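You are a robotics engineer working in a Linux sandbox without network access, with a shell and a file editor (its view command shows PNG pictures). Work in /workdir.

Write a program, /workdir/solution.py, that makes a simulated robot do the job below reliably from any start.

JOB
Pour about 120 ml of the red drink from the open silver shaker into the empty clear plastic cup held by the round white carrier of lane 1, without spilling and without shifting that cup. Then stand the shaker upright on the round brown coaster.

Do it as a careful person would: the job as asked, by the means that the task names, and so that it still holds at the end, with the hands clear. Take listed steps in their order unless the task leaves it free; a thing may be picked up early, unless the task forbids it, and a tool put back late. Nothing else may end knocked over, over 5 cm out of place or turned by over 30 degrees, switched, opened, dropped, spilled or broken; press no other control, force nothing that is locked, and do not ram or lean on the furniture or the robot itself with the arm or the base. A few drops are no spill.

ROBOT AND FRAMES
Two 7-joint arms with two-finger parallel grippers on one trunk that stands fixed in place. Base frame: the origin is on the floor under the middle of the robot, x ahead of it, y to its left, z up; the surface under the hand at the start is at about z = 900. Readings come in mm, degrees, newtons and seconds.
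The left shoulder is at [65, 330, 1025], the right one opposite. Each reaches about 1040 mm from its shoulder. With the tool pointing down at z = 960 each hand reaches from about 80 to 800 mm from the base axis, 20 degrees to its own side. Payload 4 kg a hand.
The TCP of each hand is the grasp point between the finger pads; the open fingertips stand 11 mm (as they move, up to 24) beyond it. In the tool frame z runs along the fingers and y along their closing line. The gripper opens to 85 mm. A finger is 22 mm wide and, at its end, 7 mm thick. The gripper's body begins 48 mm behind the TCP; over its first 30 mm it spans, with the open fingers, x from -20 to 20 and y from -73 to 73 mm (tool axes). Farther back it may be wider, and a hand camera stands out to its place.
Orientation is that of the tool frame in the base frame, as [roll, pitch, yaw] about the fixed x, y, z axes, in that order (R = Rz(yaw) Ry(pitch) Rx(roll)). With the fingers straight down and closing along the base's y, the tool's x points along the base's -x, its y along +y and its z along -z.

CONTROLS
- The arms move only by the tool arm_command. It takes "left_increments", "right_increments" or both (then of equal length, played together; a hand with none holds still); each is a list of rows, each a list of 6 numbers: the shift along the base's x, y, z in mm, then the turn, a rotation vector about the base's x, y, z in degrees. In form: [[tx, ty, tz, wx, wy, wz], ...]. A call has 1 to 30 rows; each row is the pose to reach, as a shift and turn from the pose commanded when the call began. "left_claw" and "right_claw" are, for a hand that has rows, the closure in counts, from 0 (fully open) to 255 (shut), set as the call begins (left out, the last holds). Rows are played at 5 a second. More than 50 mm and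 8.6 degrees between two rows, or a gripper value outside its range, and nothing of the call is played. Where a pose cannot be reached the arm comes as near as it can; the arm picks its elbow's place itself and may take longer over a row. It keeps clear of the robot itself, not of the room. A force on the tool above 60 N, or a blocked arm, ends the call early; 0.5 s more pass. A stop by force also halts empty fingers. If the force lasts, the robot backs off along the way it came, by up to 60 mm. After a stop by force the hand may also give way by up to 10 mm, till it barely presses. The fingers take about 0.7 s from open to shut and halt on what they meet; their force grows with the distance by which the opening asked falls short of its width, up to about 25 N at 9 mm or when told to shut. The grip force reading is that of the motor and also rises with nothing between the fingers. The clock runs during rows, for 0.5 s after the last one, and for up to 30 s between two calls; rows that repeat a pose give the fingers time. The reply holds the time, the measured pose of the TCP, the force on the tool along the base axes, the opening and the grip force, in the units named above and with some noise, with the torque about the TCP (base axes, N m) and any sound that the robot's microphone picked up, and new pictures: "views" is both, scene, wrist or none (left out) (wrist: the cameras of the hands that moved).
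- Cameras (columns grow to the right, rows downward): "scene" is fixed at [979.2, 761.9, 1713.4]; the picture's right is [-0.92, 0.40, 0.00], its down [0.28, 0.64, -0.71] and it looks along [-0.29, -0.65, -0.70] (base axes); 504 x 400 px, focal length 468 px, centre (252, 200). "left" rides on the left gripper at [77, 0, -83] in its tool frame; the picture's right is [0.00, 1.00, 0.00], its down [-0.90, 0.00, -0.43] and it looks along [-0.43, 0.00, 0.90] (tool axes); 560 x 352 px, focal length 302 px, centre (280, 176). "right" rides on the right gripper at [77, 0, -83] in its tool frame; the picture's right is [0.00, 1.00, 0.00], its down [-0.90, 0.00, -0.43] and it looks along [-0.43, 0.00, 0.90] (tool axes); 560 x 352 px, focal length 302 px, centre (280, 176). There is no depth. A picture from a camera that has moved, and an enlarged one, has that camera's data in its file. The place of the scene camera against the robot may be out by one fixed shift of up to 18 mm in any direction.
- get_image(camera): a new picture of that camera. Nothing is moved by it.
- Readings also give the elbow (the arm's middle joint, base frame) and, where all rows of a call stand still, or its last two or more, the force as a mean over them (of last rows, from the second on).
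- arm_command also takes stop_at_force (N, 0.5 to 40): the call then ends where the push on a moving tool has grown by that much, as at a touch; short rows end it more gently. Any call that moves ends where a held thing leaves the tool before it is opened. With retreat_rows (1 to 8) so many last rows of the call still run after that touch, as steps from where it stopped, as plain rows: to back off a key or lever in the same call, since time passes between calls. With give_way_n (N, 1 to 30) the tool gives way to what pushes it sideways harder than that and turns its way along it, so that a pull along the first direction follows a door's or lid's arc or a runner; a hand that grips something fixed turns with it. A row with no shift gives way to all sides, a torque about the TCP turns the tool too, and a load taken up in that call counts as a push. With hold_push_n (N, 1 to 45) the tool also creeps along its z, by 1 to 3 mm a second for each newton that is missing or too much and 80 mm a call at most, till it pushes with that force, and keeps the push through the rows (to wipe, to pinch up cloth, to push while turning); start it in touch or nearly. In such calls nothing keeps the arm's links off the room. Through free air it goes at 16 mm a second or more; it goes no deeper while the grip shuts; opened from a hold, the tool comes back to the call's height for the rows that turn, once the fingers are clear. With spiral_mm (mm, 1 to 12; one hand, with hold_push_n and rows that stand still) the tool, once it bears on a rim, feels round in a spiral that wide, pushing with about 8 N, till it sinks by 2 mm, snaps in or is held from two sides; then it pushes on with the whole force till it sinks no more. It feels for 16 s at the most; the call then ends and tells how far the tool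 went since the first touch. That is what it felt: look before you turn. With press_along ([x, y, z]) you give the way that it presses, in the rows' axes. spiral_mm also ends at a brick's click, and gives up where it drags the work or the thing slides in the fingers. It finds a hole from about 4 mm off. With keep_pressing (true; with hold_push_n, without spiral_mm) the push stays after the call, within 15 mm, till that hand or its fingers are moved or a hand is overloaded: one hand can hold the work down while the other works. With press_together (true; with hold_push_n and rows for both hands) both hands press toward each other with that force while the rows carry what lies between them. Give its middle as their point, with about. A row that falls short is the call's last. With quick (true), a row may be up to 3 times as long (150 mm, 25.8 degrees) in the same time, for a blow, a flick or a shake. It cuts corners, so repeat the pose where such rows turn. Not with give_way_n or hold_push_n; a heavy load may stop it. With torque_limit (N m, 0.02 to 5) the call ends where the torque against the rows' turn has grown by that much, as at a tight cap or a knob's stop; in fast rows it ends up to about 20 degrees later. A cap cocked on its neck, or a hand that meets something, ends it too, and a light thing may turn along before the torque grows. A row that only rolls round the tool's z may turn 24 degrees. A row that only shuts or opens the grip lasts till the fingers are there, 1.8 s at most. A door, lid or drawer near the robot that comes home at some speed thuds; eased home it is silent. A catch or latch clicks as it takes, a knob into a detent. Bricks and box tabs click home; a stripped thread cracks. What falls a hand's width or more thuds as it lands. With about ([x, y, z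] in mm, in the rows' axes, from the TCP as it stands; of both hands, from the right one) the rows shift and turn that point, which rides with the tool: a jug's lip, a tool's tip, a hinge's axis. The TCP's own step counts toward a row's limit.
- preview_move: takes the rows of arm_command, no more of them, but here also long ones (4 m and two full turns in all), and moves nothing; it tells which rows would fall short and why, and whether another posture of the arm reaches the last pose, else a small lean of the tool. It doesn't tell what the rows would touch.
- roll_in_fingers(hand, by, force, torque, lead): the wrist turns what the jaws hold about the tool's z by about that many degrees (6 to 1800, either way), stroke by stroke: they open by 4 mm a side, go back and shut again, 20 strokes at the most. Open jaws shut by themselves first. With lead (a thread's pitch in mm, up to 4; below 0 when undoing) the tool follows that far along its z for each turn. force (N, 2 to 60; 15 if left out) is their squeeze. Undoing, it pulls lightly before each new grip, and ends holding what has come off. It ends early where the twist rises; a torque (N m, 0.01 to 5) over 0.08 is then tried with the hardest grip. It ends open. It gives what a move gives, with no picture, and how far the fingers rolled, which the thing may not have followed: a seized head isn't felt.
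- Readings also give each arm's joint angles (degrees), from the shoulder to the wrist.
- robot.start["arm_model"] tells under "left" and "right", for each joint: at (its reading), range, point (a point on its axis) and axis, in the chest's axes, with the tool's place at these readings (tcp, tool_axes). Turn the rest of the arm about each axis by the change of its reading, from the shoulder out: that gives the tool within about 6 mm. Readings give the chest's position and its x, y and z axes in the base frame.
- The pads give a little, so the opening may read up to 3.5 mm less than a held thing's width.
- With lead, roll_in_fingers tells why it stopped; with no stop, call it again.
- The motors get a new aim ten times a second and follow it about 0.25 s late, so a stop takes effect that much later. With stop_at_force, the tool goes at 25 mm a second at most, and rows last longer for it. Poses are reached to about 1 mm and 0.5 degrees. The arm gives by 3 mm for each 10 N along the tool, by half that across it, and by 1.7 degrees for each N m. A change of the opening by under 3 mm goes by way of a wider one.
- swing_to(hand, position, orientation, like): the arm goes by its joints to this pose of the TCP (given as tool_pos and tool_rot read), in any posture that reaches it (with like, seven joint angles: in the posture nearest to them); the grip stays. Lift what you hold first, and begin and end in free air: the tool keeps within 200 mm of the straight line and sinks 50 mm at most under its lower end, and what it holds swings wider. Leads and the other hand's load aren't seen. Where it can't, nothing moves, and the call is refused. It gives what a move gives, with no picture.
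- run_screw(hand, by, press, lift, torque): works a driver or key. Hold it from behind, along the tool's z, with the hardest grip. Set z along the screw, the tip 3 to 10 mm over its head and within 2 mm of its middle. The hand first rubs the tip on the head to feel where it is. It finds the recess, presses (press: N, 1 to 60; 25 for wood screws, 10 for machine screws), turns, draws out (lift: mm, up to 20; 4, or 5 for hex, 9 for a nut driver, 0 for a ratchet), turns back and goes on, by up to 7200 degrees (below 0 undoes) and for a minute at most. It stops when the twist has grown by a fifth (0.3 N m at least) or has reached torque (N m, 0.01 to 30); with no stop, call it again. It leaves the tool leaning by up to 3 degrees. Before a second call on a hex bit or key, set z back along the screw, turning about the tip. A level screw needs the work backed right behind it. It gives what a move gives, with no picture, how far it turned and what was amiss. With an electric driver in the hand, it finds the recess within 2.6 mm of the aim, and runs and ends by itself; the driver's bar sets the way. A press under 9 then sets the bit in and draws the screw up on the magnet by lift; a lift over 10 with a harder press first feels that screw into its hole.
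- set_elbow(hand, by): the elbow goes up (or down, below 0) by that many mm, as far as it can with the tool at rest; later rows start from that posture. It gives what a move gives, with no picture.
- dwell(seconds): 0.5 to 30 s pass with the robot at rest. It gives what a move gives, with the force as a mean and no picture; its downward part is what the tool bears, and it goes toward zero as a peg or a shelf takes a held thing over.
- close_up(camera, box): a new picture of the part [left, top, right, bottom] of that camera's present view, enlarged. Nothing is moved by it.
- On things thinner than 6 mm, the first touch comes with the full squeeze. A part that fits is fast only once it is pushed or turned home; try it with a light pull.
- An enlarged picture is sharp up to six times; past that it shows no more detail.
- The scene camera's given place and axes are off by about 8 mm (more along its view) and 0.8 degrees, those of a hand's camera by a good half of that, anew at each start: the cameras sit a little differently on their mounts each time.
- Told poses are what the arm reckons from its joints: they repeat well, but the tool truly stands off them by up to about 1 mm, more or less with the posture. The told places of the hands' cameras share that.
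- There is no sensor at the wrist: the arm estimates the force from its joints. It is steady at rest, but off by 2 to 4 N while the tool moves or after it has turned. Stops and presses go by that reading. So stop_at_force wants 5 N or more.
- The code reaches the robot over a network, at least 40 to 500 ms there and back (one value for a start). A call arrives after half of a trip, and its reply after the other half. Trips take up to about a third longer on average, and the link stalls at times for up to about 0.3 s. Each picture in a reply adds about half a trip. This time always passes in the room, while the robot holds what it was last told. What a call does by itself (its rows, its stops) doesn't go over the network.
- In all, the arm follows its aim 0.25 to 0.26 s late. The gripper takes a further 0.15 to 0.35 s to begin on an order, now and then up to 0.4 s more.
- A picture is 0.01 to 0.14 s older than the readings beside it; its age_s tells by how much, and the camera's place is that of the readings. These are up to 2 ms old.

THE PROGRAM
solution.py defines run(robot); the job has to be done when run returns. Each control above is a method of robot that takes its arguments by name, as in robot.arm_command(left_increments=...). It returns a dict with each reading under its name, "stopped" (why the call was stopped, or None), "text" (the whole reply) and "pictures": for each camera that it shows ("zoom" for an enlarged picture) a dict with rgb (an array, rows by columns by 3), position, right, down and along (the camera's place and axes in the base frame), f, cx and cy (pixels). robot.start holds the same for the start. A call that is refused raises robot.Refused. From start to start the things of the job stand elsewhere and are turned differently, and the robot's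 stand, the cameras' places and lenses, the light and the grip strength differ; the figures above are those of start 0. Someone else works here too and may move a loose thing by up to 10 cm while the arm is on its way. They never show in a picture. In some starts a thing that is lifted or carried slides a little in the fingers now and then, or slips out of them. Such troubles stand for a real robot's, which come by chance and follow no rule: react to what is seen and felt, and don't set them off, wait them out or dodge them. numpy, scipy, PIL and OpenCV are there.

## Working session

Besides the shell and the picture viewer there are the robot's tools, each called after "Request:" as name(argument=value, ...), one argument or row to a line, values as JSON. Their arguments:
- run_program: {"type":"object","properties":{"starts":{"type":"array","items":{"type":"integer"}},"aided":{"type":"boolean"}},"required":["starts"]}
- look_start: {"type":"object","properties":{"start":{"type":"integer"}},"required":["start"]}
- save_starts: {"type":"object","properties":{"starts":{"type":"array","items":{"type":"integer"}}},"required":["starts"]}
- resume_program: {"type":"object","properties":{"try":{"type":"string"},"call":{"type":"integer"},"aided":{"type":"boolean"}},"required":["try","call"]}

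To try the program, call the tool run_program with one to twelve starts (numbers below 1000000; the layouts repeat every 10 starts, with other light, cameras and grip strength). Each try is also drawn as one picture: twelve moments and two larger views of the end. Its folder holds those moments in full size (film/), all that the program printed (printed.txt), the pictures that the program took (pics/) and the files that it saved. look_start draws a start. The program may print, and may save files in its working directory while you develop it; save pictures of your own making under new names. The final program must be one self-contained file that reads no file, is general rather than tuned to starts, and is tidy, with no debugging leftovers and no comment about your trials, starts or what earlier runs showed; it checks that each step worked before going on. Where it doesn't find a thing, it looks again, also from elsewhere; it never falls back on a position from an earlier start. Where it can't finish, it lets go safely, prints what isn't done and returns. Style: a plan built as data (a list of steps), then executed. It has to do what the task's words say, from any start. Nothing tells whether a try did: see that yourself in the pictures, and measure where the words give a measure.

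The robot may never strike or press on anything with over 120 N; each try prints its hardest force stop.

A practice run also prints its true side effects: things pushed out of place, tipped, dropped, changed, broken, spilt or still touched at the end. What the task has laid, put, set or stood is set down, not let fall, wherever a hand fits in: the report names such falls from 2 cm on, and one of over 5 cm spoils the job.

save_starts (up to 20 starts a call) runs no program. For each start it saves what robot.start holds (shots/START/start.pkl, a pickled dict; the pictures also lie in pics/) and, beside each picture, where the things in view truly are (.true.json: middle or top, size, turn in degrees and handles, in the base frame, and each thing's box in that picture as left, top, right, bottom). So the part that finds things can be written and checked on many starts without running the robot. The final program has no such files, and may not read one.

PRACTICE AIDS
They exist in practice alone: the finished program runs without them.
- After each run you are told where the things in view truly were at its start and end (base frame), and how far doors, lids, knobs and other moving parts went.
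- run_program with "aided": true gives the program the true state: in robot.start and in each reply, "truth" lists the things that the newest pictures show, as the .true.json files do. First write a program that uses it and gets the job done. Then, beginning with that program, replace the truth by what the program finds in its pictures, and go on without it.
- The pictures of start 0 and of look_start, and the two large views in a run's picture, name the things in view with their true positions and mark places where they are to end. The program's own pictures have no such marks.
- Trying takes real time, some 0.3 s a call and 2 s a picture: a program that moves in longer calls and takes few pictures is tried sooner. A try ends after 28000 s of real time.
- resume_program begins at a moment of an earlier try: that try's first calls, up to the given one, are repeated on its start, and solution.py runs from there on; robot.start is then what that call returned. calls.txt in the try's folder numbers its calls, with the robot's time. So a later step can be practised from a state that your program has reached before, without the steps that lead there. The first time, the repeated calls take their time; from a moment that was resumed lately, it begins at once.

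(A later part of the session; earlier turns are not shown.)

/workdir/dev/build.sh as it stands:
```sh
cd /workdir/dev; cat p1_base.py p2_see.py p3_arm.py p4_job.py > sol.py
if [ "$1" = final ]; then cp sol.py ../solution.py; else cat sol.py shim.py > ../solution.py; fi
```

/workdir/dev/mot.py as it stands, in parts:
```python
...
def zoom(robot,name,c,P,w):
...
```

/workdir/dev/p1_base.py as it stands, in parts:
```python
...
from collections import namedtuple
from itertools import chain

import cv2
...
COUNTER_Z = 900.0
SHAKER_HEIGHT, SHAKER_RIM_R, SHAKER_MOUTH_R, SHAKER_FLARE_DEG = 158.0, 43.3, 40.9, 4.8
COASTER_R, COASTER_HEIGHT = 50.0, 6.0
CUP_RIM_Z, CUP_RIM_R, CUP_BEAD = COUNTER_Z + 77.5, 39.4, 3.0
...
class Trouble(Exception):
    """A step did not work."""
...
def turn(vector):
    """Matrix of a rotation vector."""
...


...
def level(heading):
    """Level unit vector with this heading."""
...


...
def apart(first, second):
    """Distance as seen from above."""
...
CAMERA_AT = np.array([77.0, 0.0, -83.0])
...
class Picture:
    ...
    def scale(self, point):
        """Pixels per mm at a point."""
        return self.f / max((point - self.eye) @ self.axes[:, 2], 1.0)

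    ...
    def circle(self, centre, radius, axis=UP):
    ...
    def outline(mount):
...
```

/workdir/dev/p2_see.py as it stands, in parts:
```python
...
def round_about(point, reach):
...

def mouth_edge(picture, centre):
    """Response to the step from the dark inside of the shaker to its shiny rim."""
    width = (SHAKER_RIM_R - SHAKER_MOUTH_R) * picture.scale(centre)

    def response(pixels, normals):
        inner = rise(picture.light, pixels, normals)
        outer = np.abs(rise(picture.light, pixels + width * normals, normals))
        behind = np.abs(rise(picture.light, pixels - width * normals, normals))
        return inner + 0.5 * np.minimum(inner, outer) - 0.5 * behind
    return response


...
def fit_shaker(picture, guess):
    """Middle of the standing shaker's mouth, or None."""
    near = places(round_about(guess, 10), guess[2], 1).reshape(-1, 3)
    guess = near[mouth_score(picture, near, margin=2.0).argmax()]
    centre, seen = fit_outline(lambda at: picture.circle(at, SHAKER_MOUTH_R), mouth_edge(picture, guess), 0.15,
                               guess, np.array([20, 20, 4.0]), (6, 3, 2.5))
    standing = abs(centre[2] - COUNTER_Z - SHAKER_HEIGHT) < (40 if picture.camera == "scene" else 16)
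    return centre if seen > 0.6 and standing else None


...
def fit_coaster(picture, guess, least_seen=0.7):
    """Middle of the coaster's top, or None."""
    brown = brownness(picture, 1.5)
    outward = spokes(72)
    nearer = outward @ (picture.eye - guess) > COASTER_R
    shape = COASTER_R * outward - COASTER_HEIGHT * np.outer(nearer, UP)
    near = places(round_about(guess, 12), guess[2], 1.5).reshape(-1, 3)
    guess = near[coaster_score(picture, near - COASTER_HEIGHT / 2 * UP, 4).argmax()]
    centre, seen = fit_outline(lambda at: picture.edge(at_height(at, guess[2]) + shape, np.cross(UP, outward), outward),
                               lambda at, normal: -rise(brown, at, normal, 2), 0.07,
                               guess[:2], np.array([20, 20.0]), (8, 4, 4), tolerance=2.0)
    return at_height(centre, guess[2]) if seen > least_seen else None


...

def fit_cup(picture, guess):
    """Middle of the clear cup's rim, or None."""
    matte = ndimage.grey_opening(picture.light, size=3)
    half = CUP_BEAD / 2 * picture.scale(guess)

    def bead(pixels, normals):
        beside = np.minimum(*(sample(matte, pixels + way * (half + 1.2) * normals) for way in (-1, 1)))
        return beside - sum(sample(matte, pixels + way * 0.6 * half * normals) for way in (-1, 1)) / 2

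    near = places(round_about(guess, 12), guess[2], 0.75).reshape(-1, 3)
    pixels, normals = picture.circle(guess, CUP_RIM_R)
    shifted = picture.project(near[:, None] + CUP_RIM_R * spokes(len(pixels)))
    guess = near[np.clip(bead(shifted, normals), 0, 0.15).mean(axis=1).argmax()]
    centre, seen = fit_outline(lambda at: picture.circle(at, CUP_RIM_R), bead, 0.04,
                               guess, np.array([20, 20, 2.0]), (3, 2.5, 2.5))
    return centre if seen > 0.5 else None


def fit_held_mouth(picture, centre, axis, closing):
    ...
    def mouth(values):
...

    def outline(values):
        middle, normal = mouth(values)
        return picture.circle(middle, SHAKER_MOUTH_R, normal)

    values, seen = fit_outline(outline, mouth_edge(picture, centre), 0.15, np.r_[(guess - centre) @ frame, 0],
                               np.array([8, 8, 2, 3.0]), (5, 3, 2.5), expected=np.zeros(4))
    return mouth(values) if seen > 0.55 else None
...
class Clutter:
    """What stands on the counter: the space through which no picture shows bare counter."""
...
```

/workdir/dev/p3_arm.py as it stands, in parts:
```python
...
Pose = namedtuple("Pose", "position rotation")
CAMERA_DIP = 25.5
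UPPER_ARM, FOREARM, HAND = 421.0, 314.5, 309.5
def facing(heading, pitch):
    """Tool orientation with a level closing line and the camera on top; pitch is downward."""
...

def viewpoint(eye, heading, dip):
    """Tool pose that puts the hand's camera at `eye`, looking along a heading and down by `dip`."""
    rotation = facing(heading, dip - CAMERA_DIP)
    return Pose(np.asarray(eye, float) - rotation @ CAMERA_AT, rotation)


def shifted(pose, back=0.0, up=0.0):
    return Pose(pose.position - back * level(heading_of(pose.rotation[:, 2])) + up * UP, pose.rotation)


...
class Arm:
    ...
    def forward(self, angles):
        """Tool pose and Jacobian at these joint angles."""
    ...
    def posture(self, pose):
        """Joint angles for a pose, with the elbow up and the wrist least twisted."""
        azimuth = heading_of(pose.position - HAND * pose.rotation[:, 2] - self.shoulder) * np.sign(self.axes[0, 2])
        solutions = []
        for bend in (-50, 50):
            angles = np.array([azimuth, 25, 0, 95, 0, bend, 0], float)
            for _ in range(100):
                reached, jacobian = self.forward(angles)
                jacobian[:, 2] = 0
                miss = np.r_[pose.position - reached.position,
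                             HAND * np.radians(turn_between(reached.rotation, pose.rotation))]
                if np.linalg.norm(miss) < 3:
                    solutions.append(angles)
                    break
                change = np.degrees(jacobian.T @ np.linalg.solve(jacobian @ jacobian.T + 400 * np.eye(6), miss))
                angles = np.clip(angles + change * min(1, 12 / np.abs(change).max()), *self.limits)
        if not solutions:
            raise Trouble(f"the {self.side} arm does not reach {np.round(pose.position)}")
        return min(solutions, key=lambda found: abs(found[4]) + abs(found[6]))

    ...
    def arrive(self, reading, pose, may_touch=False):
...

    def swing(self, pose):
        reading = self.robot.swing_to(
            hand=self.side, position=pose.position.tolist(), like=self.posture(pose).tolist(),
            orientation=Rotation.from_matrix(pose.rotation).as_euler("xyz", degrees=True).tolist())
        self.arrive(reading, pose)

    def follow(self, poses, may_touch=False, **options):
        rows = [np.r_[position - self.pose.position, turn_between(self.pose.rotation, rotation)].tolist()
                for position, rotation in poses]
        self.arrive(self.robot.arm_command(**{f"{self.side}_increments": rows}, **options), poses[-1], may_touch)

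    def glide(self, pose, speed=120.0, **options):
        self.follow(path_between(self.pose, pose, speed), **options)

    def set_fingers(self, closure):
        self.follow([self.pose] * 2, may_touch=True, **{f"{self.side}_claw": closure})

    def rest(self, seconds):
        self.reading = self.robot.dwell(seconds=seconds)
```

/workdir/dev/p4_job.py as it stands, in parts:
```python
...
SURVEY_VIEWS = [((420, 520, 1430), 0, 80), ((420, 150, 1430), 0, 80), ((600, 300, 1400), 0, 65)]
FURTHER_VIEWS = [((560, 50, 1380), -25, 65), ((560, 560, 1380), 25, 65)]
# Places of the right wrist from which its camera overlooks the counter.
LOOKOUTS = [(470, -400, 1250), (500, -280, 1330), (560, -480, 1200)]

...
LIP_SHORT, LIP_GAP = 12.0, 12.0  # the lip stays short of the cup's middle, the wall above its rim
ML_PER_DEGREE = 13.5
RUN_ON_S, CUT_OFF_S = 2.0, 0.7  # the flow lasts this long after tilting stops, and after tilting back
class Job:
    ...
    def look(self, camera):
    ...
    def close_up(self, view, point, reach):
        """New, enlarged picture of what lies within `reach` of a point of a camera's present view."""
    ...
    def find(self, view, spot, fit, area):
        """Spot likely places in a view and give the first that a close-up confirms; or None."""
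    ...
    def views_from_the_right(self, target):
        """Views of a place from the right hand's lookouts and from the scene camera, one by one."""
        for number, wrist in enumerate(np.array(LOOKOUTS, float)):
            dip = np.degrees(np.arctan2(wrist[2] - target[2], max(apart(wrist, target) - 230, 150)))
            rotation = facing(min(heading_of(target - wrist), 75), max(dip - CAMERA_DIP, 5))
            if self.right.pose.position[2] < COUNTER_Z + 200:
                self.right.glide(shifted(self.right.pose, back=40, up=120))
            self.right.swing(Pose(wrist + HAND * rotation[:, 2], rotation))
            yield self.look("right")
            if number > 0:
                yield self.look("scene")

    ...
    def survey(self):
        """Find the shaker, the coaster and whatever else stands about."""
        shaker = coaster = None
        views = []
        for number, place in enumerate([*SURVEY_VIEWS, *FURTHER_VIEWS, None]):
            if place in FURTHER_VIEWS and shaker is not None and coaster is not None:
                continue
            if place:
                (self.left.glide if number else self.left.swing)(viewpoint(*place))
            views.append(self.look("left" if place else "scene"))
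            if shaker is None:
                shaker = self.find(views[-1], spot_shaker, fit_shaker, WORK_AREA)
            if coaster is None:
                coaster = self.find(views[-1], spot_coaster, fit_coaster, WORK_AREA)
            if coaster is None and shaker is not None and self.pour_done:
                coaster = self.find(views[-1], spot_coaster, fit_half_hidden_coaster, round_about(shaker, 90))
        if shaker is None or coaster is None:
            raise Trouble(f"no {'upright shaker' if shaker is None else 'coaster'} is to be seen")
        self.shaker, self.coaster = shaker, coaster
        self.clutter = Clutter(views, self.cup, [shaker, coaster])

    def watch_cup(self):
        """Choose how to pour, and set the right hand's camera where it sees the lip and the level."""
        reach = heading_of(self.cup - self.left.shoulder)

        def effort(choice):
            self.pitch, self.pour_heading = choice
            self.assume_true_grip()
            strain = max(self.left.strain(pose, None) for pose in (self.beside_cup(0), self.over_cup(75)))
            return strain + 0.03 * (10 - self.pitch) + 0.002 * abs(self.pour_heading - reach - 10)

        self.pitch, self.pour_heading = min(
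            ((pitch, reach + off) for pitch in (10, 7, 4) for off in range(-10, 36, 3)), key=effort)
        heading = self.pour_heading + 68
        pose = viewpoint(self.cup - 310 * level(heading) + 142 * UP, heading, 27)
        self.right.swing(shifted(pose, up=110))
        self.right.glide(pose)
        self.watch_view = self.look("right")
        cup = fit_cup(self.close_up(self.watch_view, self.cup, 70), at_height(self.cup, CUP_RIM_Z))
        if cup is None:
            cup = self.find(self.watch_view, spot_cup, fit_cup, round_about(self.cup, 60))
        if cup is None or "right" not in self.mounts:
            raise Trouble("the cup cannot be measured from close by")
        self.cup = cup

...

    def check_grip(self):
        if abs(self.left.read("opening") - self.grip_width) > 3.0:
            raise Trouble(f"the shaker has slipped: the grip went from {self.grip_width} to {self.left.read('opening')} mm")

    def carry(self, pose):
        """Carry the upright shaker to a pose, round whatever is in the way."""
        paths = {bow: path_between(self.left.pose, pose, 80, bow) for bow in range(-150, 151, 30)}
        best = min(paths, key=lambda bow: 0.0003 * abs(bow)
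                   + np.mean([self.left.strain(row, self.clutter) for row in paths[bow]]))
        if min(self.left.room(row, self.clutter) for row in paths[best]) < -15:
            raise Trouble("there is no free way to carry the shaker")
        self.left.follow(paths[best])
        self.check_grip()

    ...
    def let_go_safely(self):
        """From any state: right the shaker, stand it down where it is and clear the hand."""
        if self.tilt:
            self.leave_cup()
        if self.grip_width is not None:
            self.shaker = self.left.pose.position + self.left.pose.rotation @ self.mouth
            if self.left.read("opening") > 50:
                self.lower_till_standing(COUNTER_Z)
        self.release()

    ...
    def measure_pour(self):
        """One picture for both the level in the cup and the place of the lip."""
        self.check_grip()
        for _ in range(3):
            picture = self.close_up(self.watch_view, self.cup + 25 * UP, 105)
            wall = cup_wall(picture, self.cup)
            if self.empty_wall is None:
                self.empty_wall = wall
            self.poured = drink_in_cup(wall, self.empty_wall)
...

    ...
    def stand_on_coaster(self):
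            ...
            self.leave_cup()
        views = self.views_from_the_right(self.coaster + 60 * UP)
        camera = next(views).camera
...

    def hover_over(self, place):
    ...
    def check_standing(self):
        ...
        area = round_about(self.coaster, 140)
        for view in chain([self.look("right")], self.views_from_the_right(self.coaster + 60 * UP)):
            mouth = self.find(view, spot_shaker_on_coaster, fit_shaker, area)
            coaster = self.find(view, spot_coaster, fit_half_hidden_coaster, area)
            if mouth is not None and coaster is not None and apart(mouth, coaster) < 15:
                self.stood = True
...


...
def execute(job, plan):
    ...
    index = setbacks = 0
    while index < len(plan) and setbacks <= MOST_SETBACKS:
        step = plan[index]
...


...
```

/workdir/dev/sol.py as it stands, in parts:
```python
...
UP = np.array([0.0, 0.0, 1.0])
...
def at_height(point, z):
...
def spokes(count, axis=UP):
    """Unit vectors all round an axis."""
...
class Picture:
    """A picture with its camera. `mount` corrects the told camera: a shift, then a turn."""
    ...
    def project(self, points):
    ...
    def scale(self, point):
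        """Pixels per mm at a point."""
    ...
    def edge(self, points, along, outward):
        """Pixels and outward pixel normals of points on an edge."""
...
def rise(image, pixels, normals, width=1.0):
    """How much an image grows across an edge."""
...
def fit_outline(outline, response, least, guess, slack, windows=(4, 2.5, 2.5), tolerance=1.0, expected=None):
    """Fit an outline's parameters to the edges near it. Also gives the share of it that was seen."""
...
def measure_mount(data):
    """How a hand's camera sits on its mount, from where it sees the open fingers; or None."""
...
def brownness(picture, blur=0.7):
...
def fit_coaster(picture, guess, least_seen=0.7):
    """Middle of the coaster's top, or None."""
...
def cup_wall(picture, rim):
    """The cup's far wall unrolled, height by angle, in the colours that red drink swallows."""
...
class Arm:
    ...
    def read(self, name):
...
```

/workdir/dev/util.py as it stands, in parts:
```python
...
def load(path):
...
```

Request:
run_program(
  starts=[0,3,5,9],
  aided=true,
)

```text
start 0: the program ran to its end; ended at 193 s after 90 calls; force stops 0; side effects: none; picture: runs/005_start0/film.png
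truly, at the start (base frame, mm): steel shaker middle [775.0, 391.0, 979.0], turned -124.0 degrees; plastic cup middle [940.0, -74.0, 937.0], turned -28.0 degrees; coaster middle [1067.0, 258.0, 903.0], turned -115.0 degrees; first lane key middle [245.0, -68.0, 904.0], slid to -0.0 (shut 0.0, open 3.0); second lane key middle [245.0, -337.0, 904.0], slid to -0.0 (shut 0.0, open 3.0)
truly, at the end (base frame, mm): steel shaker middle [775.0, 391.0, 979.0], turned -124.0 degrees; plastic cup middle [940.0, -74.0, 937.0], turned -28.0 degrees; coaster middle [1067.0, 258.0, 903.0], turned -115.0 degrees; cup of red drink middle [706.0, 605.0, 941.0], turned -70.0 degrees; second cup carrier middle [910.0, -325.0, 868.0], slid to 0.0 (shut 0.0, open 609.0); first cup carrier middle [940.0, -74.0, 868.0], slid to 0.0 (shut 0.0, open 641.0)
truly, parts that move: first lane key slides from 0 (shut) to 3 (open) mm: -0 at the start, -0 to -0 on the way, -0 at the end; second lane key slides from 0 (shut) to 3 (open) mm: -0 at the start, -0 to -0 on the way, -0 at the end; second cup carrier slides from 0 (shut) to 609 (open) mm: 0 at the start, 0 to 0 on the way, 0 at the end; first cup carrier slides from 0 (shut) to 641 (open) mm: 0 at the start, 0 to 0 on the way, 0 at the end
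Could not survey the counter: no coaster is to be seen
Could not survey the counter: no coaster is to be seen
Could not survey the counter: no coaster is to be seen
Could not survey the counter: it found no way there; nothing moved
Could not survey the counter: no coaster is to be seen
Could not survey the counter: no coaster is to be seen
The cup holds about 0 ml.
Not done: pouring 120 ml into the cup.
Not done: standing the shaker on the coaster.

start 3: the program ran to its end; ended at 208 s after 126 calls; force stops 0; side effects: none; picture: runs/005_start3/film.png
truly, at the start (base frame, mm): steel shaker middle [492.0, 303.0, 979.0], turned 156.0 degrees; plastic cup middle [940.0, -124.0, 937.0], turned -28.0 degrees; coaster middle [739.0, 269.0, 903.0], turned 178.0 degrees; first lane key middle [245.0, -118.0, 904.0], slid to -0.0 (shut 0.0, open 3.0)
truly, at the end (base frame, mm): steel shaker middle [492.0, 303.0, 979.0], turned 156.0 degrees; plastic cup middle [940.0, -124.0, 937.0], turned -28.0 degrees; coaster middle [739.0, 269.0, 903.0], turned 178.0 degrees; second cup carrier middle [910.0, -375.0, 868.0], slid to 0.0 (shut 0.0, open 609.0); first cup carrier middle [940.0, -124.0, 868.0], slid to 0.0 (shut 0.0, open 641.0); cup of red drink middle [525.0, 697.0, 941.0], turned -70.0 degrees; spirit measure middle [670.0, 805.0, 944.0], turned -90.0 degrees; grenadine bottle middle [820.0, 815.0, 1049.0], turned -82.0 degrees; shaker lid middle [850.0, 650.0, 930.0], turned -90.0 degrees
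truly, parts that move: first lane key slides from 0 (shut) to 3 (open) mm: -0 at the start, -0 to -0 on the way, -0 at the end; second cup carrier slides from 0 (shut) to 609 (open) mm: 0 at the start, 0 to 0 on the way, 0 at the end; first cup carrier slides from 0 (shut) to 641 (open) mm: 0 at the start, 0 to 0 on the way, 0 at the end
Could not survey the counter: no coaster is to be seen
Could not survey the counter: no coaster is to be seen
Could not survey the counter: no coaster is to be seen
Could not survey the counter: no coaster is to be seen
Could not survey the counter: no coaster is to be seen
Could not survey the counter: no coaster is to be seen
The cup holds about 0 ml.
Not done: pouring 120 ml into the cup.
Not done: standing the shaker on the coaster.

start 5: the program ran to its end; ended at 320 s after 182 calls; force stops 0; side effects: none; picture: runs/005_start5/film.png
truly, at the start (base frame, mm): steel shaker middle [625.0, 271.0, 979.0], turned 84.0 degrees; plastic cup middle [940.0, -124.0, 937.0], turned -28.0 degrees; coaster middle [425.0, 222.0, 903.0], turned -67.0 degrees; cup of red drink middle [409.0, 555.0, 941.0], turned -70.0 degrees; first lane key middle [245.0, -118.0, 904.0], slid to -0.0 (shut 0.0, open 3.0); second lane key middle [245.0, -387.0, 904.0], slid to -0.0 (shut 0.0, open 3.0)
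truly, at the end (base frame, mm): steel shaker middle [424.0, 221.0, 985.0], turned 103.0 degrees; plastic cup middle [940.0, -124.0, 937.0], turned -28.0 degrees; coaster middle [425.0, 222.0, 903.0], turned -67.0 degrees; first lane key middle [245.0, -118.0, 904.0], slid to -0.0 (shut 0.0, open 3.0); first cup carrier middle [940.0, -124.0, 868.0], slid to 0.0 (shut 0.0, open 641.0)
truly, parts that move: first lane key slides from 0 (shut) to 3 (open) mm: -0 at the start, -0 to -0 on the way, -0 at the end; second lane key slides from 0 (shut) to 3 (open) mm: -0 at the start, -0 to -0 on the way, -0 at the end; second cup carrier slides from 0 (shut) to 609 (open) mm: 0 at the start, 0 to 0 on the way, 0 at the end; first cup carrier slides from 0 (shut) to 641 (open) mm: 0 at the start, 0 to 0 on the way, 0 at the end
Could not find the cup: no clear cup is to be seen in a carrier
Could not find the cup: no clear cup is to be seen in a carrier
Could not find the cup: it found no way there; nothing moved
Could not pick up the shaker: the shaker is no longer where it was seen
Could not stand it on the coaster: the shaker has slipped: the grip went from 71.7 to 68.3 mm
Could not stand it on the coaster: the coaster is no longer to be seen
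The cup holds about 121 ml.
Not done: standing the shaker on the coaster.

start 9: the program ran to its end; ended at 188 s after 112 calls; force stops 0; side effects: none; picture: runs/005_start9/film.png
truly, at the start (base frame, mm): steel shaker middle [576.0, 326.0, 979.0], turned -145.0 degrees; plastic cup middle [990.0, -124.0, 937.0], turned -28.0 degrees; coaster middle [760.0, 135.0, 903.0], turned 43.0 degrees; first lane key middle [295.0, -118.0, 904.0], slid to -0.0 (shut 0.0, open 3.0); cup of red drink middle [538.0, 555.0, 941.0], turned -70.0 degrees; second lane key middle [295.0, -387.0, 904.0], slid to -0.0 (shut 0.0, open 3.0)
truly, at the end (base frame, mm): steel shaker middle [576.0, 326.0, 979.0], turned -145.0 degrees; plastic cup middle [990.0, -124.0, 937.0], turned -28.0 degrees; coaster middle [760.0, 135.0, 903.0], turned 43.0 degrees; cup of red drink middle [538.0, 555.0, 941.0], turned -70.0 degrees; second cup carrier middle [960.0, -375.0, 868.0], slid to 0.0 (shut 0.0, open 609.0); first cup carrier middle [990.0, -124.0, 868.0], slid to 0.0 (shut 0.0, open 641.0); spirit measure middle [720.0, 805.0, 944.0], turned -90.0 degrees
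truly, parts that move: first lane key slides from 0 (shut) to 3 (open) mm: -0 at the start, -0 to -0 on the way, -0 at the end; second lane key slides from 0 (shut) to 3 (open) mm: -0 at the start, -0 to -0 on the way, -0 at the end; second cup carrier slides from 0 (shut) to 609 (open) mm: 0 at the start, 0 to 0 on the way, 0 at the end; first cup carrier slides from 0 (shut) to 641 (open) mm: 0 at the start, 0 to 0 on the way, 0 at the end
Could not survey the counter: no coaster is to be seen
Could not survey the counter: no coaster is to be seen
Could not survey the counter: no coaster is to be seen
Could not survey the counter: no coaster is to be seen
Could not survey the counter: no coaster is to be seen
Could not survey the counter: no coaster is to be seen
The cup holds about 0 ml.
Not done: pouring 120 ml into the cup.
Not done: standing the shaker on the coaster.
```

```bash
cd /workdir && for s in 0 3 5 9; do echo $s; for k in fit_coaster fit_cup fit_shaker measure_mount; do echo -n "$k: "; grep $k runs/005_start$s/log.txt | head -14 | awk '{printf "%s%s ", substr($2,1,1),$NF}'; echo; done; done; awk '/== watch/{f=1} f' runs/005_start5/log.txt | grep -v -E "fit_coaster|^[0-9.]+ l \[ ?9[0-9][0-9]" | head -75 | cut -c1-175
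```

```text
0
fit_coaster: l0.56 l0.49 l0.51 s0.57 l0.57 l0.5 l0.5 s0.56 l0.57 l0.5 l0.47 s0.56 l0.57 l0.51 
fit_cup: r0.61 
fit_shaker: l0.94 l0.93 l0.94 l0.96 l0.94 
measure_mount: [0.99 [0.99 
3
fit_coaster: l0.56 l0.61 l0.67 l0.54 l0.1 l0.51 l0.57 l0.61 l0.67 l0.56 l0.08 l0.53 l0.53 l0.62 
fit_cup: r0.49 r0.06 r0.06 r0.38 r0.29 s0.46 r0.57 
fit_shaker: l1.0 l1.0 l1.0 l0.97 l0.97 l0.96 
measure_mount: [1.0 [0.99 
5
fit_coaster: l0.56 l1.0 l0.56 l1.0 l0.54 l0.56 
fit_cup: r0.5 r0.19 r0.29 r0.26 r0.06 s0.42 s0.07 r0.5 s0.44 s0.21 s0.08 r0.5 r0.29 s0.43 
fit_shaker: l1.0 l0.93 l0.83 l0.57 l0.99 l0.97 l0.86 l0.65 l0.81 l0.89 l0.75 l0.76 
measure_mount: [1.0 [1.0 
9
fit_coaster: l0.56 l0.6 l0.57 l0.53 s0.51 l0.56 l0.57 l0.64 l0.51 s0.51 l0.57 l0.62 l0.6 l0.51 
fit_cup: r0.43 r0.6 
fit_shaker: l0.99 l0.97 l0.96 l1.0 l1.0 l0.99 
measure_mount: [0.99 [0.99 
== watch the cup
113.1 r [ 799.6 -303.5 1149.8] h52 err [-0.3 -0.1 -0.3] [-22  48  -1  70  84 -74 -61] Fz 1.0 o 85.1  
114.8 r [ 799.6 -303.5 1039.8] h52 err [-0.2 -0.1  0.1] [-22  57  -1  74  81 -76 -48] Fz 1.1 o 85.1  
    fit_cup right [ 940.4 -124.6  977.6] 0.9
== pick up the shaker
122.4 l [ 533.5  218.3 1132.9] h30 err [-0.1 -0.2 -0.1] [ 51  18   0 121 -90 -77  41] Fz -0.2 o 85.1  sh [625.0, 271.0, 979.0] tilt 0 inhand [-133.3   -0.7  130.6]
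    fit_shaker left [ 626.1  272.1 1056.3] 0.93
124.4 l [ 535.1  219.5 1022.3] h30 err [-0.5  0.3 -0.3] [ 51  34   0 127 -84 -78  18] Fz 1.1 o 85.1  sh [625.0, 271.0, 979.0] tilt 0 inhand [-24.7   0.6 109.7]
    fit_shaker left [ 625.9  271.7 1057.9] 0.83
125.8 l [582.6 246.6 998.9] h30 err [-0.3  0.9 -0.5] [ 45  38   4 126 -76 -73  15] Fz 0.8 o 85.1  sh [625.0, 271.0, 979.0] tilt 0 inhand [-10.7   0.9  51.3]
    fit_shaker left None 0.57
!! Trouble('the shaker is no longer where it was seen')
127.3 l [582.6 246.6 998.9] h30 err [-0.5  0.5 -0.1] [ 45  38   4 126 -76 -73  15] Fz 0.9 o 85.1  sh [625.0, 271.0, 979.0] tilt 0 inhand [-11.1   0.6  51.8]
129.9 l [ 491.7  194.1 1033.9] h30 err [0.  0.2 0.1] [ 58  32  -2 128 -93 -82  20] Fz 0.6 o 85.1  sh [625.0, 271.0, 979.0] tilt 0 inhand [-27.7  -0.7 161. ]
131.7 l [ 491.7  194.1 1168.9] h30 err [-0.5  0.1  0.4] [ 58  14  -2 118 -97 -84  48] Fz 0.1 o 85.1  sh [625.0, 271.0, 979.0] tilt 0 inhand [-160.6   -0.4  185. ]
== survey the counter
141.2 l [ 405.5  520.  1317.7] h0 err [-0.2  0.  -0.3] [-47  -5   2  72 -26  89  44] Fz 0.0 o 85.1  sh [625.0, 271.0, 979.0] tilt 0 inhand [-18.4 247.7 403.9]
    fit_shaker left [ 624.4  271.1 1057.1] 0.99
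146.8 l [ 405.5  150.  1317.7] h0 err [-0.1  0.6  0.1] [-54 -22 -55  71 -15  85  -9] Fz 0.8 o 85.1  sh [625.0, 271.0, 979.0] tilt 0 inhand [ -17.8 -121.4  403. ]
150.4 l [ 615.1  300.  1287.8] h0 err [ 0.2  0.1 -0.1] [-61   8 -75  80  21  49 -18] Fz 0.7 o 85.1  sh [625.0, 271.0, 979.0] tilt 0 inhand [-231.7   28.7  204.3]
== watch the cup
152.4 r [ 798.4 -304.3 1150.5] h52 err [0.1 0.2 0.1] [-22  48   0  70  84 -75 -61] Fz -0.2 o 85.1  
154.1 r [ 798.4 -304.3 1040.5] h52 err [-0.1  0.3  0.4] [-22  57  -1  74  81 -76 -48] Fz 0.6 o 85.1  
    fit_cup right [ 940.5 -124.3  977.4] 0.86
== pick up the shaker
161.7 l [ 533.5  218.5 1133.1] h30 err [-0.1  0.   0.2] [ 50  18  -2 121 -90 -77  42] Fz 0.1 o 85.1  sh [625.0, 271.0, 979.0] tilt 0 inhand [-133.4    0.1  131. ]
    fit_shaker left [ 626.   272.  1056.4] 0.97
163.6 l [ 535.1  219.5 1022.4] h30 err [-0.3  0.4 -0.8] [ 52  34   1 127 -85 -77  19] Fz 0.7 o 85.1  sh [625.0, 271.0, 979.0] tilt 0 inhand [-24.    0.9 109.5]
    fit_shaker left [ 625.7  271.3 1058. ] 0.86
165.1 l [582.4 246.3 999. ] h30 err [ 0.4  0.4 -0.1] [ 45  38   4 125 -76 -73  16] Fz 0.2 o 85.1  sh [625.0, 271.0, 979.0] tilt 0 inhand [-11.1   0.1  51.4]
    fit_shaker left [ 624.1  270.5 1058.6] 0.65
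167.2 l [624.1 270.5 964.6] h30 err [ 0.2 -0.1  0.2] [ 40  44   6 122 -68 -70  11] Fz 0.5 o 85.1  sh [625.0, 271.0, 979.0] tilt 0 inhand [14.1 -0.2 -1.6]
169.2 l [624.1 270.5 964.6] h30 err [ 0.  -0.2  0.3] [ 40  44   6 122 -68 -70  11] Fz 3.8 o 71.7  sh [625.0, 271.0, 979.0] tilt 0 inhand [14.1 -0.1 -1.3]
170.8 l [624.1 270.5 992.6] h30 err [-0.2 -0.  -0.1] [ 40  40   7 122 -70 -69  15] Fz -3.6 o 71.7  sh [625.0, 271.0, 1007.0] tilt 0 inhand [14.5  0.1 -1.4]
== bring it to the cup
    held (array([-0.3,  1.3,  0.1]), 0.2) 0.99 tilt 44.0 ml 0.0
== pour
    held (array([-1.4,  1.4, -0.7]), 0.1) 0.93 tilt 44.0 ml 0.0
    held (array([-1.2,  1.6, -0.3]), 0.1) 0.88 tilt 46.0 ml 0.0
    held (array([-2. ,  1.9, -1.4]), 0.2) 0.89 tilt 48.0 ml 0.0
    held (array([ 0. , -0. ,  0.4]), 0.1) 0.92 tilt 50.0 ml 0.0
    held (array([ 0.5, -0.1,  0.7]), 0.4) 0.94 tilt 52.0 ml 0.0
    held (array([ 3.3,  1. , -1. ]), -0.0) 1.0 tilt 54.0 ml 0.0
    held (array([ 1.2,  0.6, -0.1]), 0.0) 0.99 tilt 56.0 ml 0.0
    held (array([ 0.9,  0.3, -0.2]), 0.3) 0.99 tilt 58.0 ml 0.0
    held (array([0.5, 0.7, 0. ]), 0.7) 0.99 tilt 60.0 ml 0.0
    held (array([0.6, 0.4, 0. ]), 0.8) 0.97 tilt 62.0 ml 0.0
    held (array([-0.3,  0.8, -0.1]), 1.7) 0.96 tilt 64.0 ml 0.0
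    held (array([-0.2,  0.6, -0. ]), 1.7) 0.94 tilt 66.0 ml 0.0
    held (array([0.3, 0.3, 0.1]), 1.2) 0.93 tilt 68.0 ml 11.7
    held (array([0.1, 0. , 0.1]), 1.7) 0.92 tilt 69.0 ml 31.6
    held (array([0.1, 0.5, 0.2]), 1.7) 0.89 tilt 70.0 ml 57.8
    held (array([0.1, 0.5, 0.1]), 1.8) 0.9 tilt 70.8 ml 56.4
    held (array([0.6, 0.2, 0.5]), 1.5) 0.89 tilt 71.8 ml 57.1
    held (array([0.6, 0.3, 0.3]), 1.5) 0.88 tilt 72.8 ml 76.5
    held (array([1. , 0.2, 0.5]), 1.0) 0.89 tilt 73.3 ml 75.0
    held (array([0.4, 0.2, 0.1]), 0.0) 0.83 tilt 74.3 ml 108.8
    held (array([ 0.5,  1. , -1.4]), -0.7) 0.82 tilt 44.0 ml 121.0
== stand it on the coaster
223.4 r [ 773.7 -335.7 1160.5] h52 err [-0.3 -0.7  0.6] [-26  46   0  72  86 -78 -62] Fz 0.7 o 85.1  
225.6 r [ 548.8 -105.9 1194.7] h75 err [0.2 0.5 0.2] [-10  21  -1 101  96 -80 -59] Fz 0.3 o 85.1  
232.5 l [424.7 218.2 990.7] h52 err [-0.1 -0.1 -0.4] [  63   42   -1  117 -117  -90   18] Fz -2.6 o 68.3  sh [427.0, 221.0, 1020.0] tilt 1 inhand [29.9  0.1 -1.5]
!! Trouble('the shaker has slipped: the grip went from 71.7 to 68.3 mm')
235.7 l [424.7 218.2 959.7] h52 err [ 0.2 -0.  -0.2] [  63   46    0  118 -116  -87   14] Fz -3.5 o 68.3  sh [427.0, 221.0, 989.0] tilt 1 inhand [29.7 -0.  -1.7]
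236.7 l [424.7 218.2 955.7] h52 err [0.4 0.2 0.4] [  63   47    0  117 -116  -87   14] Fz -1.0 o 68.3  sh [427.0, 221.0, 985.0] tilt 1 inhand [29.  -0.1 -1.7]
238.0 l [424.7 218.2 951.7] h52 err [0.4 0.2 4.3] [  63   47    0  117 -116  -87   14] Fz 0.1 o 68.3 stopped in row 2 (left hand): the force on the tool changed by as much as 
239.4 l [425.1 218.4 956. ] h52 err [-0.1  0.   0. ] [  63   47    0  117 -116  -87   14] Fz -0.4 o 85.1  sh [427.0, 220.0, 985.0] tilt 0 inhand [29.   0.6 -2.4]
242.1 l [360. 136. 991.] h52 err [-0.4 -0.2 -0.7] [  73   46   -4  107 -127 -100   20] Fz -0.3 o 85.1  sh [427.0, 220.0, 985.0] tilt 0 inhand [ 13.3   0.5 107.2]
243.9 l [ 360.  136. 1126.] h52 err [-0.3  0.4  0.5] [  77   30    2  102 -124 -109   40] Fz -0.2 o 85.1  sh [427.0, 220.0, 985.0] tilt 0 inhand [-120.3    0.7  130.7]
== survey the counter
256.8 l [ 405.5  520.  1317.7] h0 err [ 0.1  0.4 -0.2] [-47  -5   2  72 -26  88  44] Fz 0.0 o 85.1  sh [427.0, 220.0, 985.0] tilt 0 inhand [-176.2  300.9  282.3]
    fit_shaker left [ 425.8  221.  1062.8] 0.81
262.5 l [ 405.5  150.  1317.7] h0 err [-0.  -1.2 -0. ] [-54 -22 -56  71 -15  85  -9] Fz 0.2 o 85.1  sh [427.0, 220.0, 985.0] tilt 0 inhand [-176.3  -70.2  283.2]
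265.6 l [ 615.1  300.  1287.8] h0 err [-0.2 -0.3 -0.6] [-62   8 -76  81  21  49 -18] Fz 1.0 o 85.1  sh [427.0, 220.0, 985.0] tilt 0 inhand [-352.9   78.9   47.3]
== pick up the shaker
```

```bash
cd /workdir && awk '/== bring/{f=1} /== stand/{if(f)exit} f' runs/005_start5/log.txt | grep inhand | sed -E 's/^([0-9.]+) .* o ([0-9.]+) .*tilt ([0-9]+) inhand (.*)/\1 o\2 t\3 \4/' | tr -s ' ' | tr '\n' '|'; cd dev; cat > strips.py <<'EOF'
from sol import *
import util,glob,sys,re,json
from PIL import Image
def pour_pics(D):
    mr=measure_mount(util.load(sorted(glob.glob(D+'/pics/*right.png'))[1]))
    log=open(D+'/log.txt').read()
    cup=np.array([float(x) for x in re.findall(r'fit_cup right \[(.*?)\]',log)[-1].split()])
    out=[]
    for f in sorted(glob.glob(D+'/pics/*zoom.png')):
        c=json.load(open(f[:-3]+'json'))
        if abs(c['position'][2]-1120)<25 and c['f']<620: out.append(Picture('right',util.load(f),mr))
    return out,cup
if __name__=='__main__':
    ps,cup=pour_pics('../runs/'+sys.argv[1]); 
    st=np.hstack([np.exp(cup_wall(p,cup)[::-1])-10 for p in [ps[0]]+ps[-13:]])
    a=np.array(Image.fromarray(np.clip(st*1.5,0,255).astype('uint8')).resize((1440,240)).convert('RGB'))
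    b=np.hstack([cv2.resize(np.clip(p.rgb[:,190:370]*1.3,0,255).astype('uint8'),None,fx=2,fy=2,interpolation=cv2.INTER_CUBIC) for p in (ps[0],ps[-5],ps[-3],ps[-1])])
    Image.fromarray(np.vstack([a,b])).save('../pics/a7.png')
EOF
python3 strips.py 005_start5
```

```text
177.2 o71.7 t0 [13.7 0.3 -1.7]|180.8 o71.7 t44 [14.3 0.3 -1.5]|183.5 o71.7 t44 [14.1 0.4 -1.8]|184.8 o71.7 t46 [13.9 0.2 -1.4]|186.8 o71.1 t47 [14.2 0.4 -1.5]|188.1 o71.1 t50 [13.7 0. -1.4]|189.3 o71.1 t52 [14. -0.5 -0.8]|190.7 o70.0 t52 [18.9 -0.5 -2. ]|192.0 o70.0 t55 [19.1 -0.8 -1.1]|193.4 o70.0 t57 [19.6 0.3 -1.9]|194.7 o70.0 t59 [19. 0.1 -1.2]|196.0 o70.0 t61 [18.8 -0.5 -1.4]|197.4 o70.0 t63 [19.4 -0.3 -1.7]|198.6 o70.0 t65 [19.2 0.1 -1.5]|200.0 o70.0 t67 [19. -0.4 -1.8]|201.3 o70.0 t68 [19.3 0.3 -1.7]|202.6 o70.0 t69 [18.9 -0.5 -1. ]|204.0 o70.0 t69 [19.1 -0.2 -1.2]|205.3 o70.0 t70 [19.5 0.2 -1.4]|206.6 o70.0 t72 [19. -0.5 -1.5]|207.9 o70.0 t72 [19.3 0.3 -1.1]|210.0 o70.0 t73 [19.3 -0.6 -1.4]|213.4 o70.0 t43 [19.2 0.2 -1.9]|
```

View /workdir/pics/a7.png

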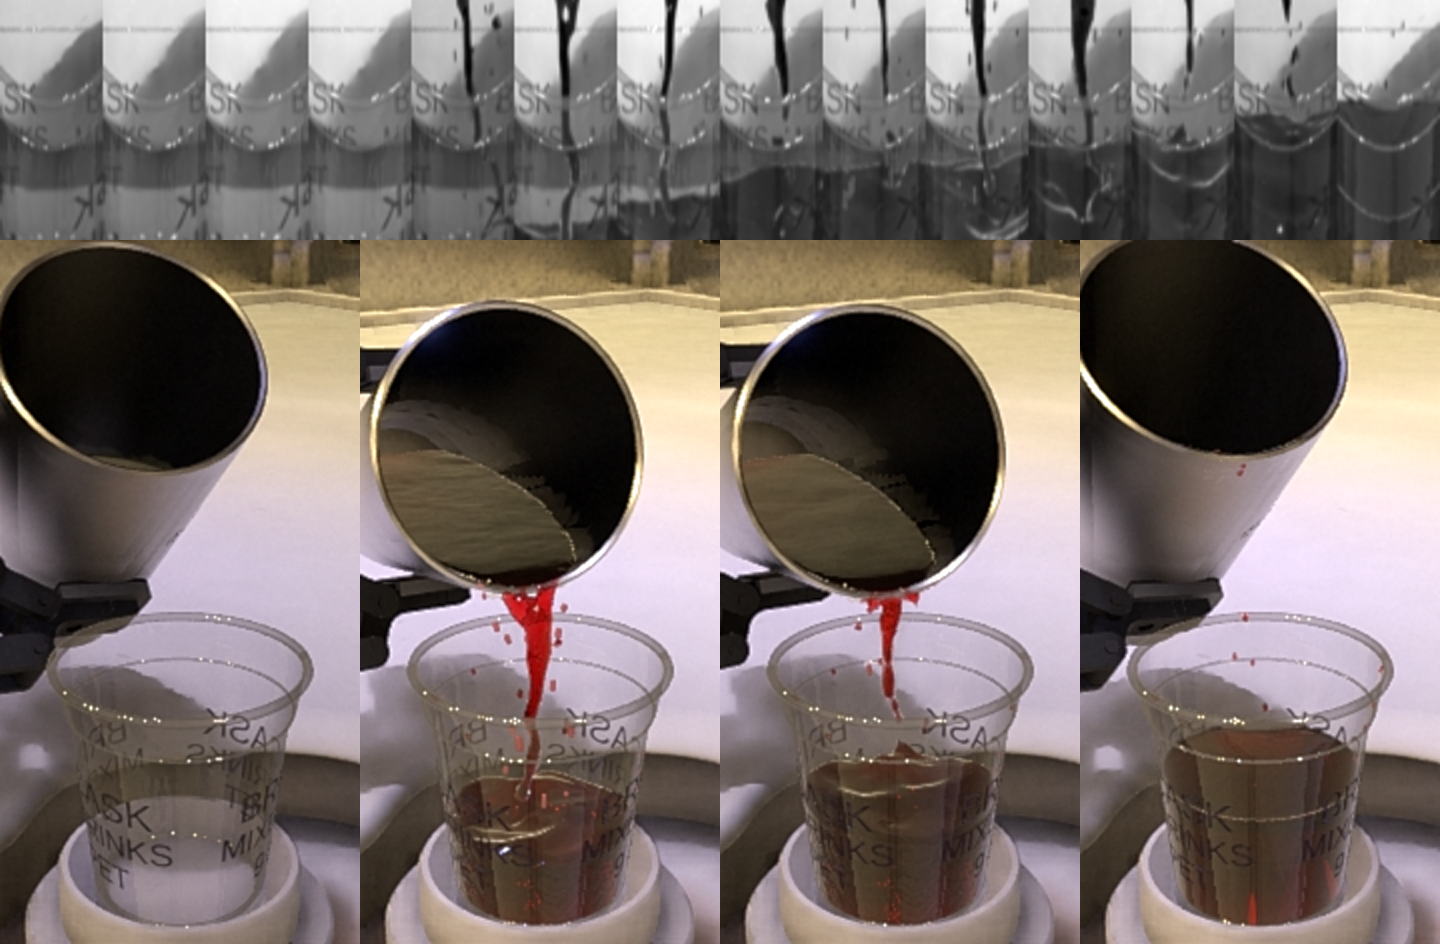

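```bash
cd /workdir/dev && cat > t2.py <<'EOF'
from sol import *
import sol,util,glob,json
np.set_printoptions(precision=1,suppress=True,linewidth=200)
def truth(i): return {x['name']:np.array(x['centre']) for x in json.load(open(f'../shots/{i%10}/pics/000_scene.true.json'))['things']}
def zooms(D,P,n=3):
    m={h:measure_mount(util.load(sorted(glob.glob(D+f'/pics/*{h}.png'))[1])) for h in ('left','right')}; m['scene']=np.zeros(6); out=[]
    for f in sorted(glob.glob(D+'/pics/*.png')):
        k=f.split('_')[-1][:-4]
        if k!='zoom': cam=k; continue
        p=Picture(cam,util.load(f),m[cam])
        if np.linalg.norm(p.project(P)-p.size/2)<45*p.scale(P): out.append(p)
        if len(out)>=n: break
    return out
if __name__=='__main__':
  for i in (0,3,9):
    P=at_height(truth(i)['coaster'],906)
    for p in zooms(f'../runs/005_start{i}',P,3):
        if p.camera=='scene': continue
        brown=brownness(p,1.5); o=spokes(72); res=[]
        for dz in (0,3,6):
            nearer=o@(p.eye-P)>50
            v,s=fit_outline(lambda a:p.edge(at_height(a,906)+a[2]*o-dz*np.outer(nearer,UP),np.cross(UP,o),o),lambda a,n:-rise(brown,a,n,2),.07,np.r_[P[:2],50],np.array([20,20,3.]),(10,4,4),tolerance=2.)
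            res.append((v-np.r_[P[:2],0],round(float(s),2)))
        print(i,*res,fit_coaster(p,P,0))
EOF
python3 t2.py | sed 's/array//g'
```

```text
0 (([-2.9,  1. , 50.4]), 0.9) (([-1.6,  0.8, 49.6]), 1.0) (([-0.3,  0.7, 48.9]), 1.0) [1065.2  258.8  906. ]
0 (([-4.3, -1.9, 50.6]), 0.79) (([-2.9, -1.2, 49.6]), 1.0) (([-1.5, -0.5, 48.6]), 0.99) [1067.2  258.2  906. ]
3 (([-1.3,  4.7, 50.2]), 0.96) (([-0.5,  4.1, 49.5]), 1.0) (([ 0.2,  3.4, 48.9]), 1.0) [738.3 273.4 906. ]
3 (([ 1.3,  1.3, 50.3]), 1.0) (([ 2. ,  1.6, 49.7]), 1.0) (([ 2.8,  2. , 49.2]), 1.0) [741.  270.6 906. ]
3 (([ 1. ,  3.3, 49.6]), 1.0) (([ 1.2,  3.3, 49.5]), 1.0) (([ 1.4,  3.3, 49.4]), 1.0) [741.  272.1 906. ]
9 (([ 1.1, -4.9, 50.3]), 0.92) (([ 1.3, -3.5, 49.5]), 1.0) (([ 1.5, -2. , 48.7]), 0.99) [761.9 134.6 906. ]
9 (([-0.5,  2. , 50.7]), 0.83) (([ 0.3,  1. , 49.8]), 1.0) (([ 1.1,  0. , 49. ]), 1.0) [761.9 134.1 906. ]
9 (([-1.8,  1.6, 50.1]), 1.0) (([-1.1,  1.5, 49.7]), 1.0) (([-0.3,  1.5, 49.2]), 1.0) [758.8 136.5 906. ]
```

```bash
cd /workdir/dev && cat > ed.py <<'EOF'
def sub(f,*pairs):
    s=open(f).read()
    for a,b in zip(pairs[::2],pairs[1::2]):
        assert s.count(a)==1,(f,s.count(a),a)
        s=s.replace(a,b)
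    open(f,'w').write(s)
def between(f,a,b,new):
    s=open(f).read(); i=s.index(a); j=s.index(b,i); open(f,'w').write(s[:i]+new+s[j:])
EOF
python3 - <<'EOF'
from ed import *
sub('p1_base.py',"COASTER_R, COASTER_HEIGHT = 50.0","COASTER_R, COASTER_HEIGHT = 49.6",
 "return self.f / max((point - self.eye) @ self.axes[:, 2], 1.0)","return self.f / np.maximum((point - self.eye) @ self.axes[:, 2], 1.0)",
 "SHAKER_FLARE_DEG = 158.0,","SHAKER_FLARE_DEG = 157.0,")
sub('p2_see.py',"shape = COASTER_R * outward - COASTER_HEIGHT * np","shape = COASTER_R * outward - COASTER_HEIGHT / 2 * np",
 "def mouth_edge(",'''def mouth_outline(picture, centre, axis=UP):
    """Inner outline of the shaker's rolled rim."""
    bead = (SHAKER_RIM_R - SHAKER_MOUTH_R) / 2
    pixels, normals = picture.circle(centre, SHAKER_MOUTH_R + bead, axis)
    return pixels - normals * bead * picture.scale(centre + SHAKER_MOUTH_R * spokes(len(pixels), axis))[:, None], normals


def mouth_edge(''',
 "lambda at: picture.circle(at, SHAKER_MOUTH_R)","lambda at: mouth_outline(picture, at)",
 "guess, np.array([20, 20, 4.0]), (6, 3, 2.5))","guess, np.array([20, 20, 4.0]), (6, 3, 3), tolerance=1.5)",
 '''    def outline(values):
        middle, normal = mouth(values)
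        return picture.circle(middle, SHAKER_MOUTH_R, normal)

    values, seen = fit_outline(outline, mouth_edge(picture, centre), 0.15, np.r_[(guess - centre) @ frame, 0],
                               np.array([8, 8, 2, 3.0]), (5, 3, 2.5), expected=np.zeros(4))''',
 '''    values, seen = fit_outline(lambda trial: mouth_outline(picture, *mouth(trial)), mouth_edge(picture, centre), 0.15,
                               np.r_[(guess - centre) @ frame, 0], np.array([8, 8, 2, 2.0]), (6, 3, 3),
                               tolerance=1.5, expected=np.zeros(4))''',
 "def fit_cup(picture, guess):","def fit_cup(picture, guess, least_seen=0.38):","return centre if seen > 0.5 else None","return centre if seen > least_seen else None")
between('p3_arm.py','def viewpoint','def shifted','''def viewpoint(eye, heading, dip, roll=0.0):
    """Tool pose that puts the hand's camera at `eye`, looking along a heading and down by `dip`."""
    rotation = turn(roll * facing(heading, dip)[:, 2]) @ facing(heading, dip - CAMERA_DIP)
    return Pose(np.asarray(eye, float) - rotation @ CAMERA_AT, rotation)


''')
between('p3_arm.py','    def swing','    def follow','''    def swing(self, pose):
        """Go through free air to a pose, in the elbow-up posture; in two halves if it must be."""
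        goal = self.posture(pose)
        try:
            self.swing_like(pose, goal)
        except self.robot.Refused:
            midway = (goal + self.read("joint angles")) / 2
            position, rotation = self.forward(midway)[0]
            lowest = min(pose.position[2], self.pose.position[2])
            self.swing_like(Pose(at_height(position, max(position[2], lowest)), rotation), midway)
            self.swing_like(pose, goal)

    def swing_like(self, pose, angles):
        reading = self.robot.swing_to(
            hand=self.side, position=pose.position.tolist(), like=angles.tolist(),
            orientation=Rotation.from_matrix(pose.rotation).as_euler("xyz", degrees=True).tolist())
        self.arrive(reading, pose)

''')
sub('p3_arm.py',"key=lambda found: abs(found[4]) + abs(found[6]))","key=lambda found: abs(found[4]) + 90 * (found[5] > 0))")
sub('p4_job.py',"(self.left.glide if number else self.left.swing)(viewpoint(*place))","self.left.swing(viewpoint(*place))",
 "for number, place in enumerate([*SURVEY_VIEWS, *FURTHER_VIEWS, None]):","for place in [*SURVEY_VIEWS, *FURTHER_VIEWS, None]:",
 "LOOKOUTS = [(470, -400, 1250), (500, -280, 1330), (560, -480, 1200)]","LOOKOUTS = [(440, -440, 1190), (500, -280, 1330), (620, -480, 1230)]",
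 '''        heading = self.pour_heading + 68
        pose = viewpoint(self.cup - 310 * level(heading) + 142 * UP, heading, 27)''',
 '''        heading = self.pour_heading + 63
        pose = viewpoint(self.cup - 290 * level(heading) + 68 * UP, heading + 4, 11, roll=90)''',
 "at_height(self.cup, CUP_RIM_Z))\n","at_height(self.cup, CUP_RIM_Z), least_seen=0.6)\n",
 "self.close_up(self.watch_view, self.cup + 25 * UP, 105)","self.close_up(self.watch_view, self.cup + 20 * (UP + level(self.pour_heading + 90)), 70)",
 "        self.clutter = Clutter(views","        self.stood = self.pour_done and apart(shaker, coaster) < CENTRED\n        self.clutter = Clutter(views",
 "apart(mouth, coaster) < 15","apart(mouth, coaster) < CENTRED","ML_PER_DEGREE = 13.5","CENTRED = 15.0  # the shaker's whole foot is then on the coaster\nML_PER_DEGREE = 13.5",
 "while index < len(plan) and setbacks","while not job.stood and setbacks")
between('p4_job.py','    def check_grip','    def carry','''    def check_grip(self):
        """The shaker tapers, so the fingers' opening tells how far it has slid along its axis."""
        width = self.left.read("opening")
        if not 65.5 < width < 76.5:
            raise Trouble(f"the shaker has slipped: the grip went from {self.grip_width} to {width} mm")
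        slid = (self.grip_width - width) / (2 * np.tan(np.radians(SHAKER_FLARE_DEG)))
        if abs(slid) > 5:
            self.mouth, self.grip_width = self.mouth + slid * self.axis, width

''')
between('p4_job.py','        views = self.views_from_the_right(self.coaster + 60','                self.lower_till','''        next(self.views_from_the_right(self.coaster))
        for _ in range(4):
            self.hover_over(self.coaster)
            area = round_about(self.coaster, 160)
            sightings = ((view.camera, self.find(view, spot_coaster, fit_half_hidden_coaster, area))
                         for view in self.views_from_the_right(self.coaster))
            camera, seen = next((sighting for sighting in sightings if sighting[1] is not None), (None, None))
            # A coaster that no view shows lies hidden under the hand.
            if seen is None or apart(seen, self.coaster) < (25 if camera == "scene" else 15):
''')
sub('p4_job.py','chain([self.look("right")], self.views_from_the_right(self.coaster + 60 * UP))','self.views_from_the_right(self.coaster)',
'''            self.right.swing(Pose(wrist + HAND * rotation[:, 2], rotation))
''','''            if np.linalg.norm(wrist + HAND * rotation[:, 2] - self.right.pose.position) > 1:
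                self.right.swing(Pose(wrist + HAND * rotation[:, 2], rotation))
''',
"        self.stood = self.pour_done and",'''        self.align_scene_camera(views[-1])
        self.stood = self.pour_done and''',
"    def watch_cup(self):",'''    def align_scene_camera(self, view):
        """Shift the scene camera so that it sees the coaster where the hand's camera did."""
        seen = self.find(view, spot_coaster, fit_coaster, round_about(self.coaster, 55))
        if seen is not None:
            self.mounts["scene"] = self.mounts["scene"] + np.r_[(self.coaster - seen) @ view.axes, 0, 0, 0]
            view.eye = view.eye + self.coaster - seen

    def watch_cup(self):''')
sub('p1_base.py',"from itertools import chain\n","")
EOF
sh build.sh
cat > summ.py <<'EOF'
import sys,re,glob
for D in sorted(glob.glob(f'/workdir/runs/{sys.argv[1]}_start*'),key=lambda d:int(d.split('start')[-1])):
    L=open(D+'/log.txt').read().split('\n'); print('#',D.split('/')[-1])
    print('  seen',*[k[4:7]+':'+','.join(l.split()[-1].lstrip('0') for l in L if l.strip().startswith(k)) for k in ('fit_cup','fit_shaker','fit_coaster')])
    H=[l for l in L if 'held' in l]
    if H:
        print('  held min',min(float(l.split('tilt')[0].split()[-1]) for l in H),' pour',*['%s:%d'%(l.split()[-3],float(l.split()[-1])) for l in H if float(l.split()[-1])>0])
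    last=None;ev=[];step=''
    for l in L:
        if l.startswith('=='): step=l.split()[1]
        if l.startswith('!!'): ev.append(l)
        m=re.match(r'([\d.]+) l .* o ([\d.]+) ',l)
        if m:
            o=float(m[2]); t=re.search(r'tilt (\d+) inhand (.*)',l)
            if o<84 and (last is None or abs(o-last)>.25): ev.append(f"{step} {m[1]}s o{o}"+(f" t{t[1]} {' '.join(t[2].split())}" if t else ''))
            if last is None or abs(o-last)>.25: last=o
    print('  grip',' | '.join(ev))
EOF
```

```text
(no output)
```

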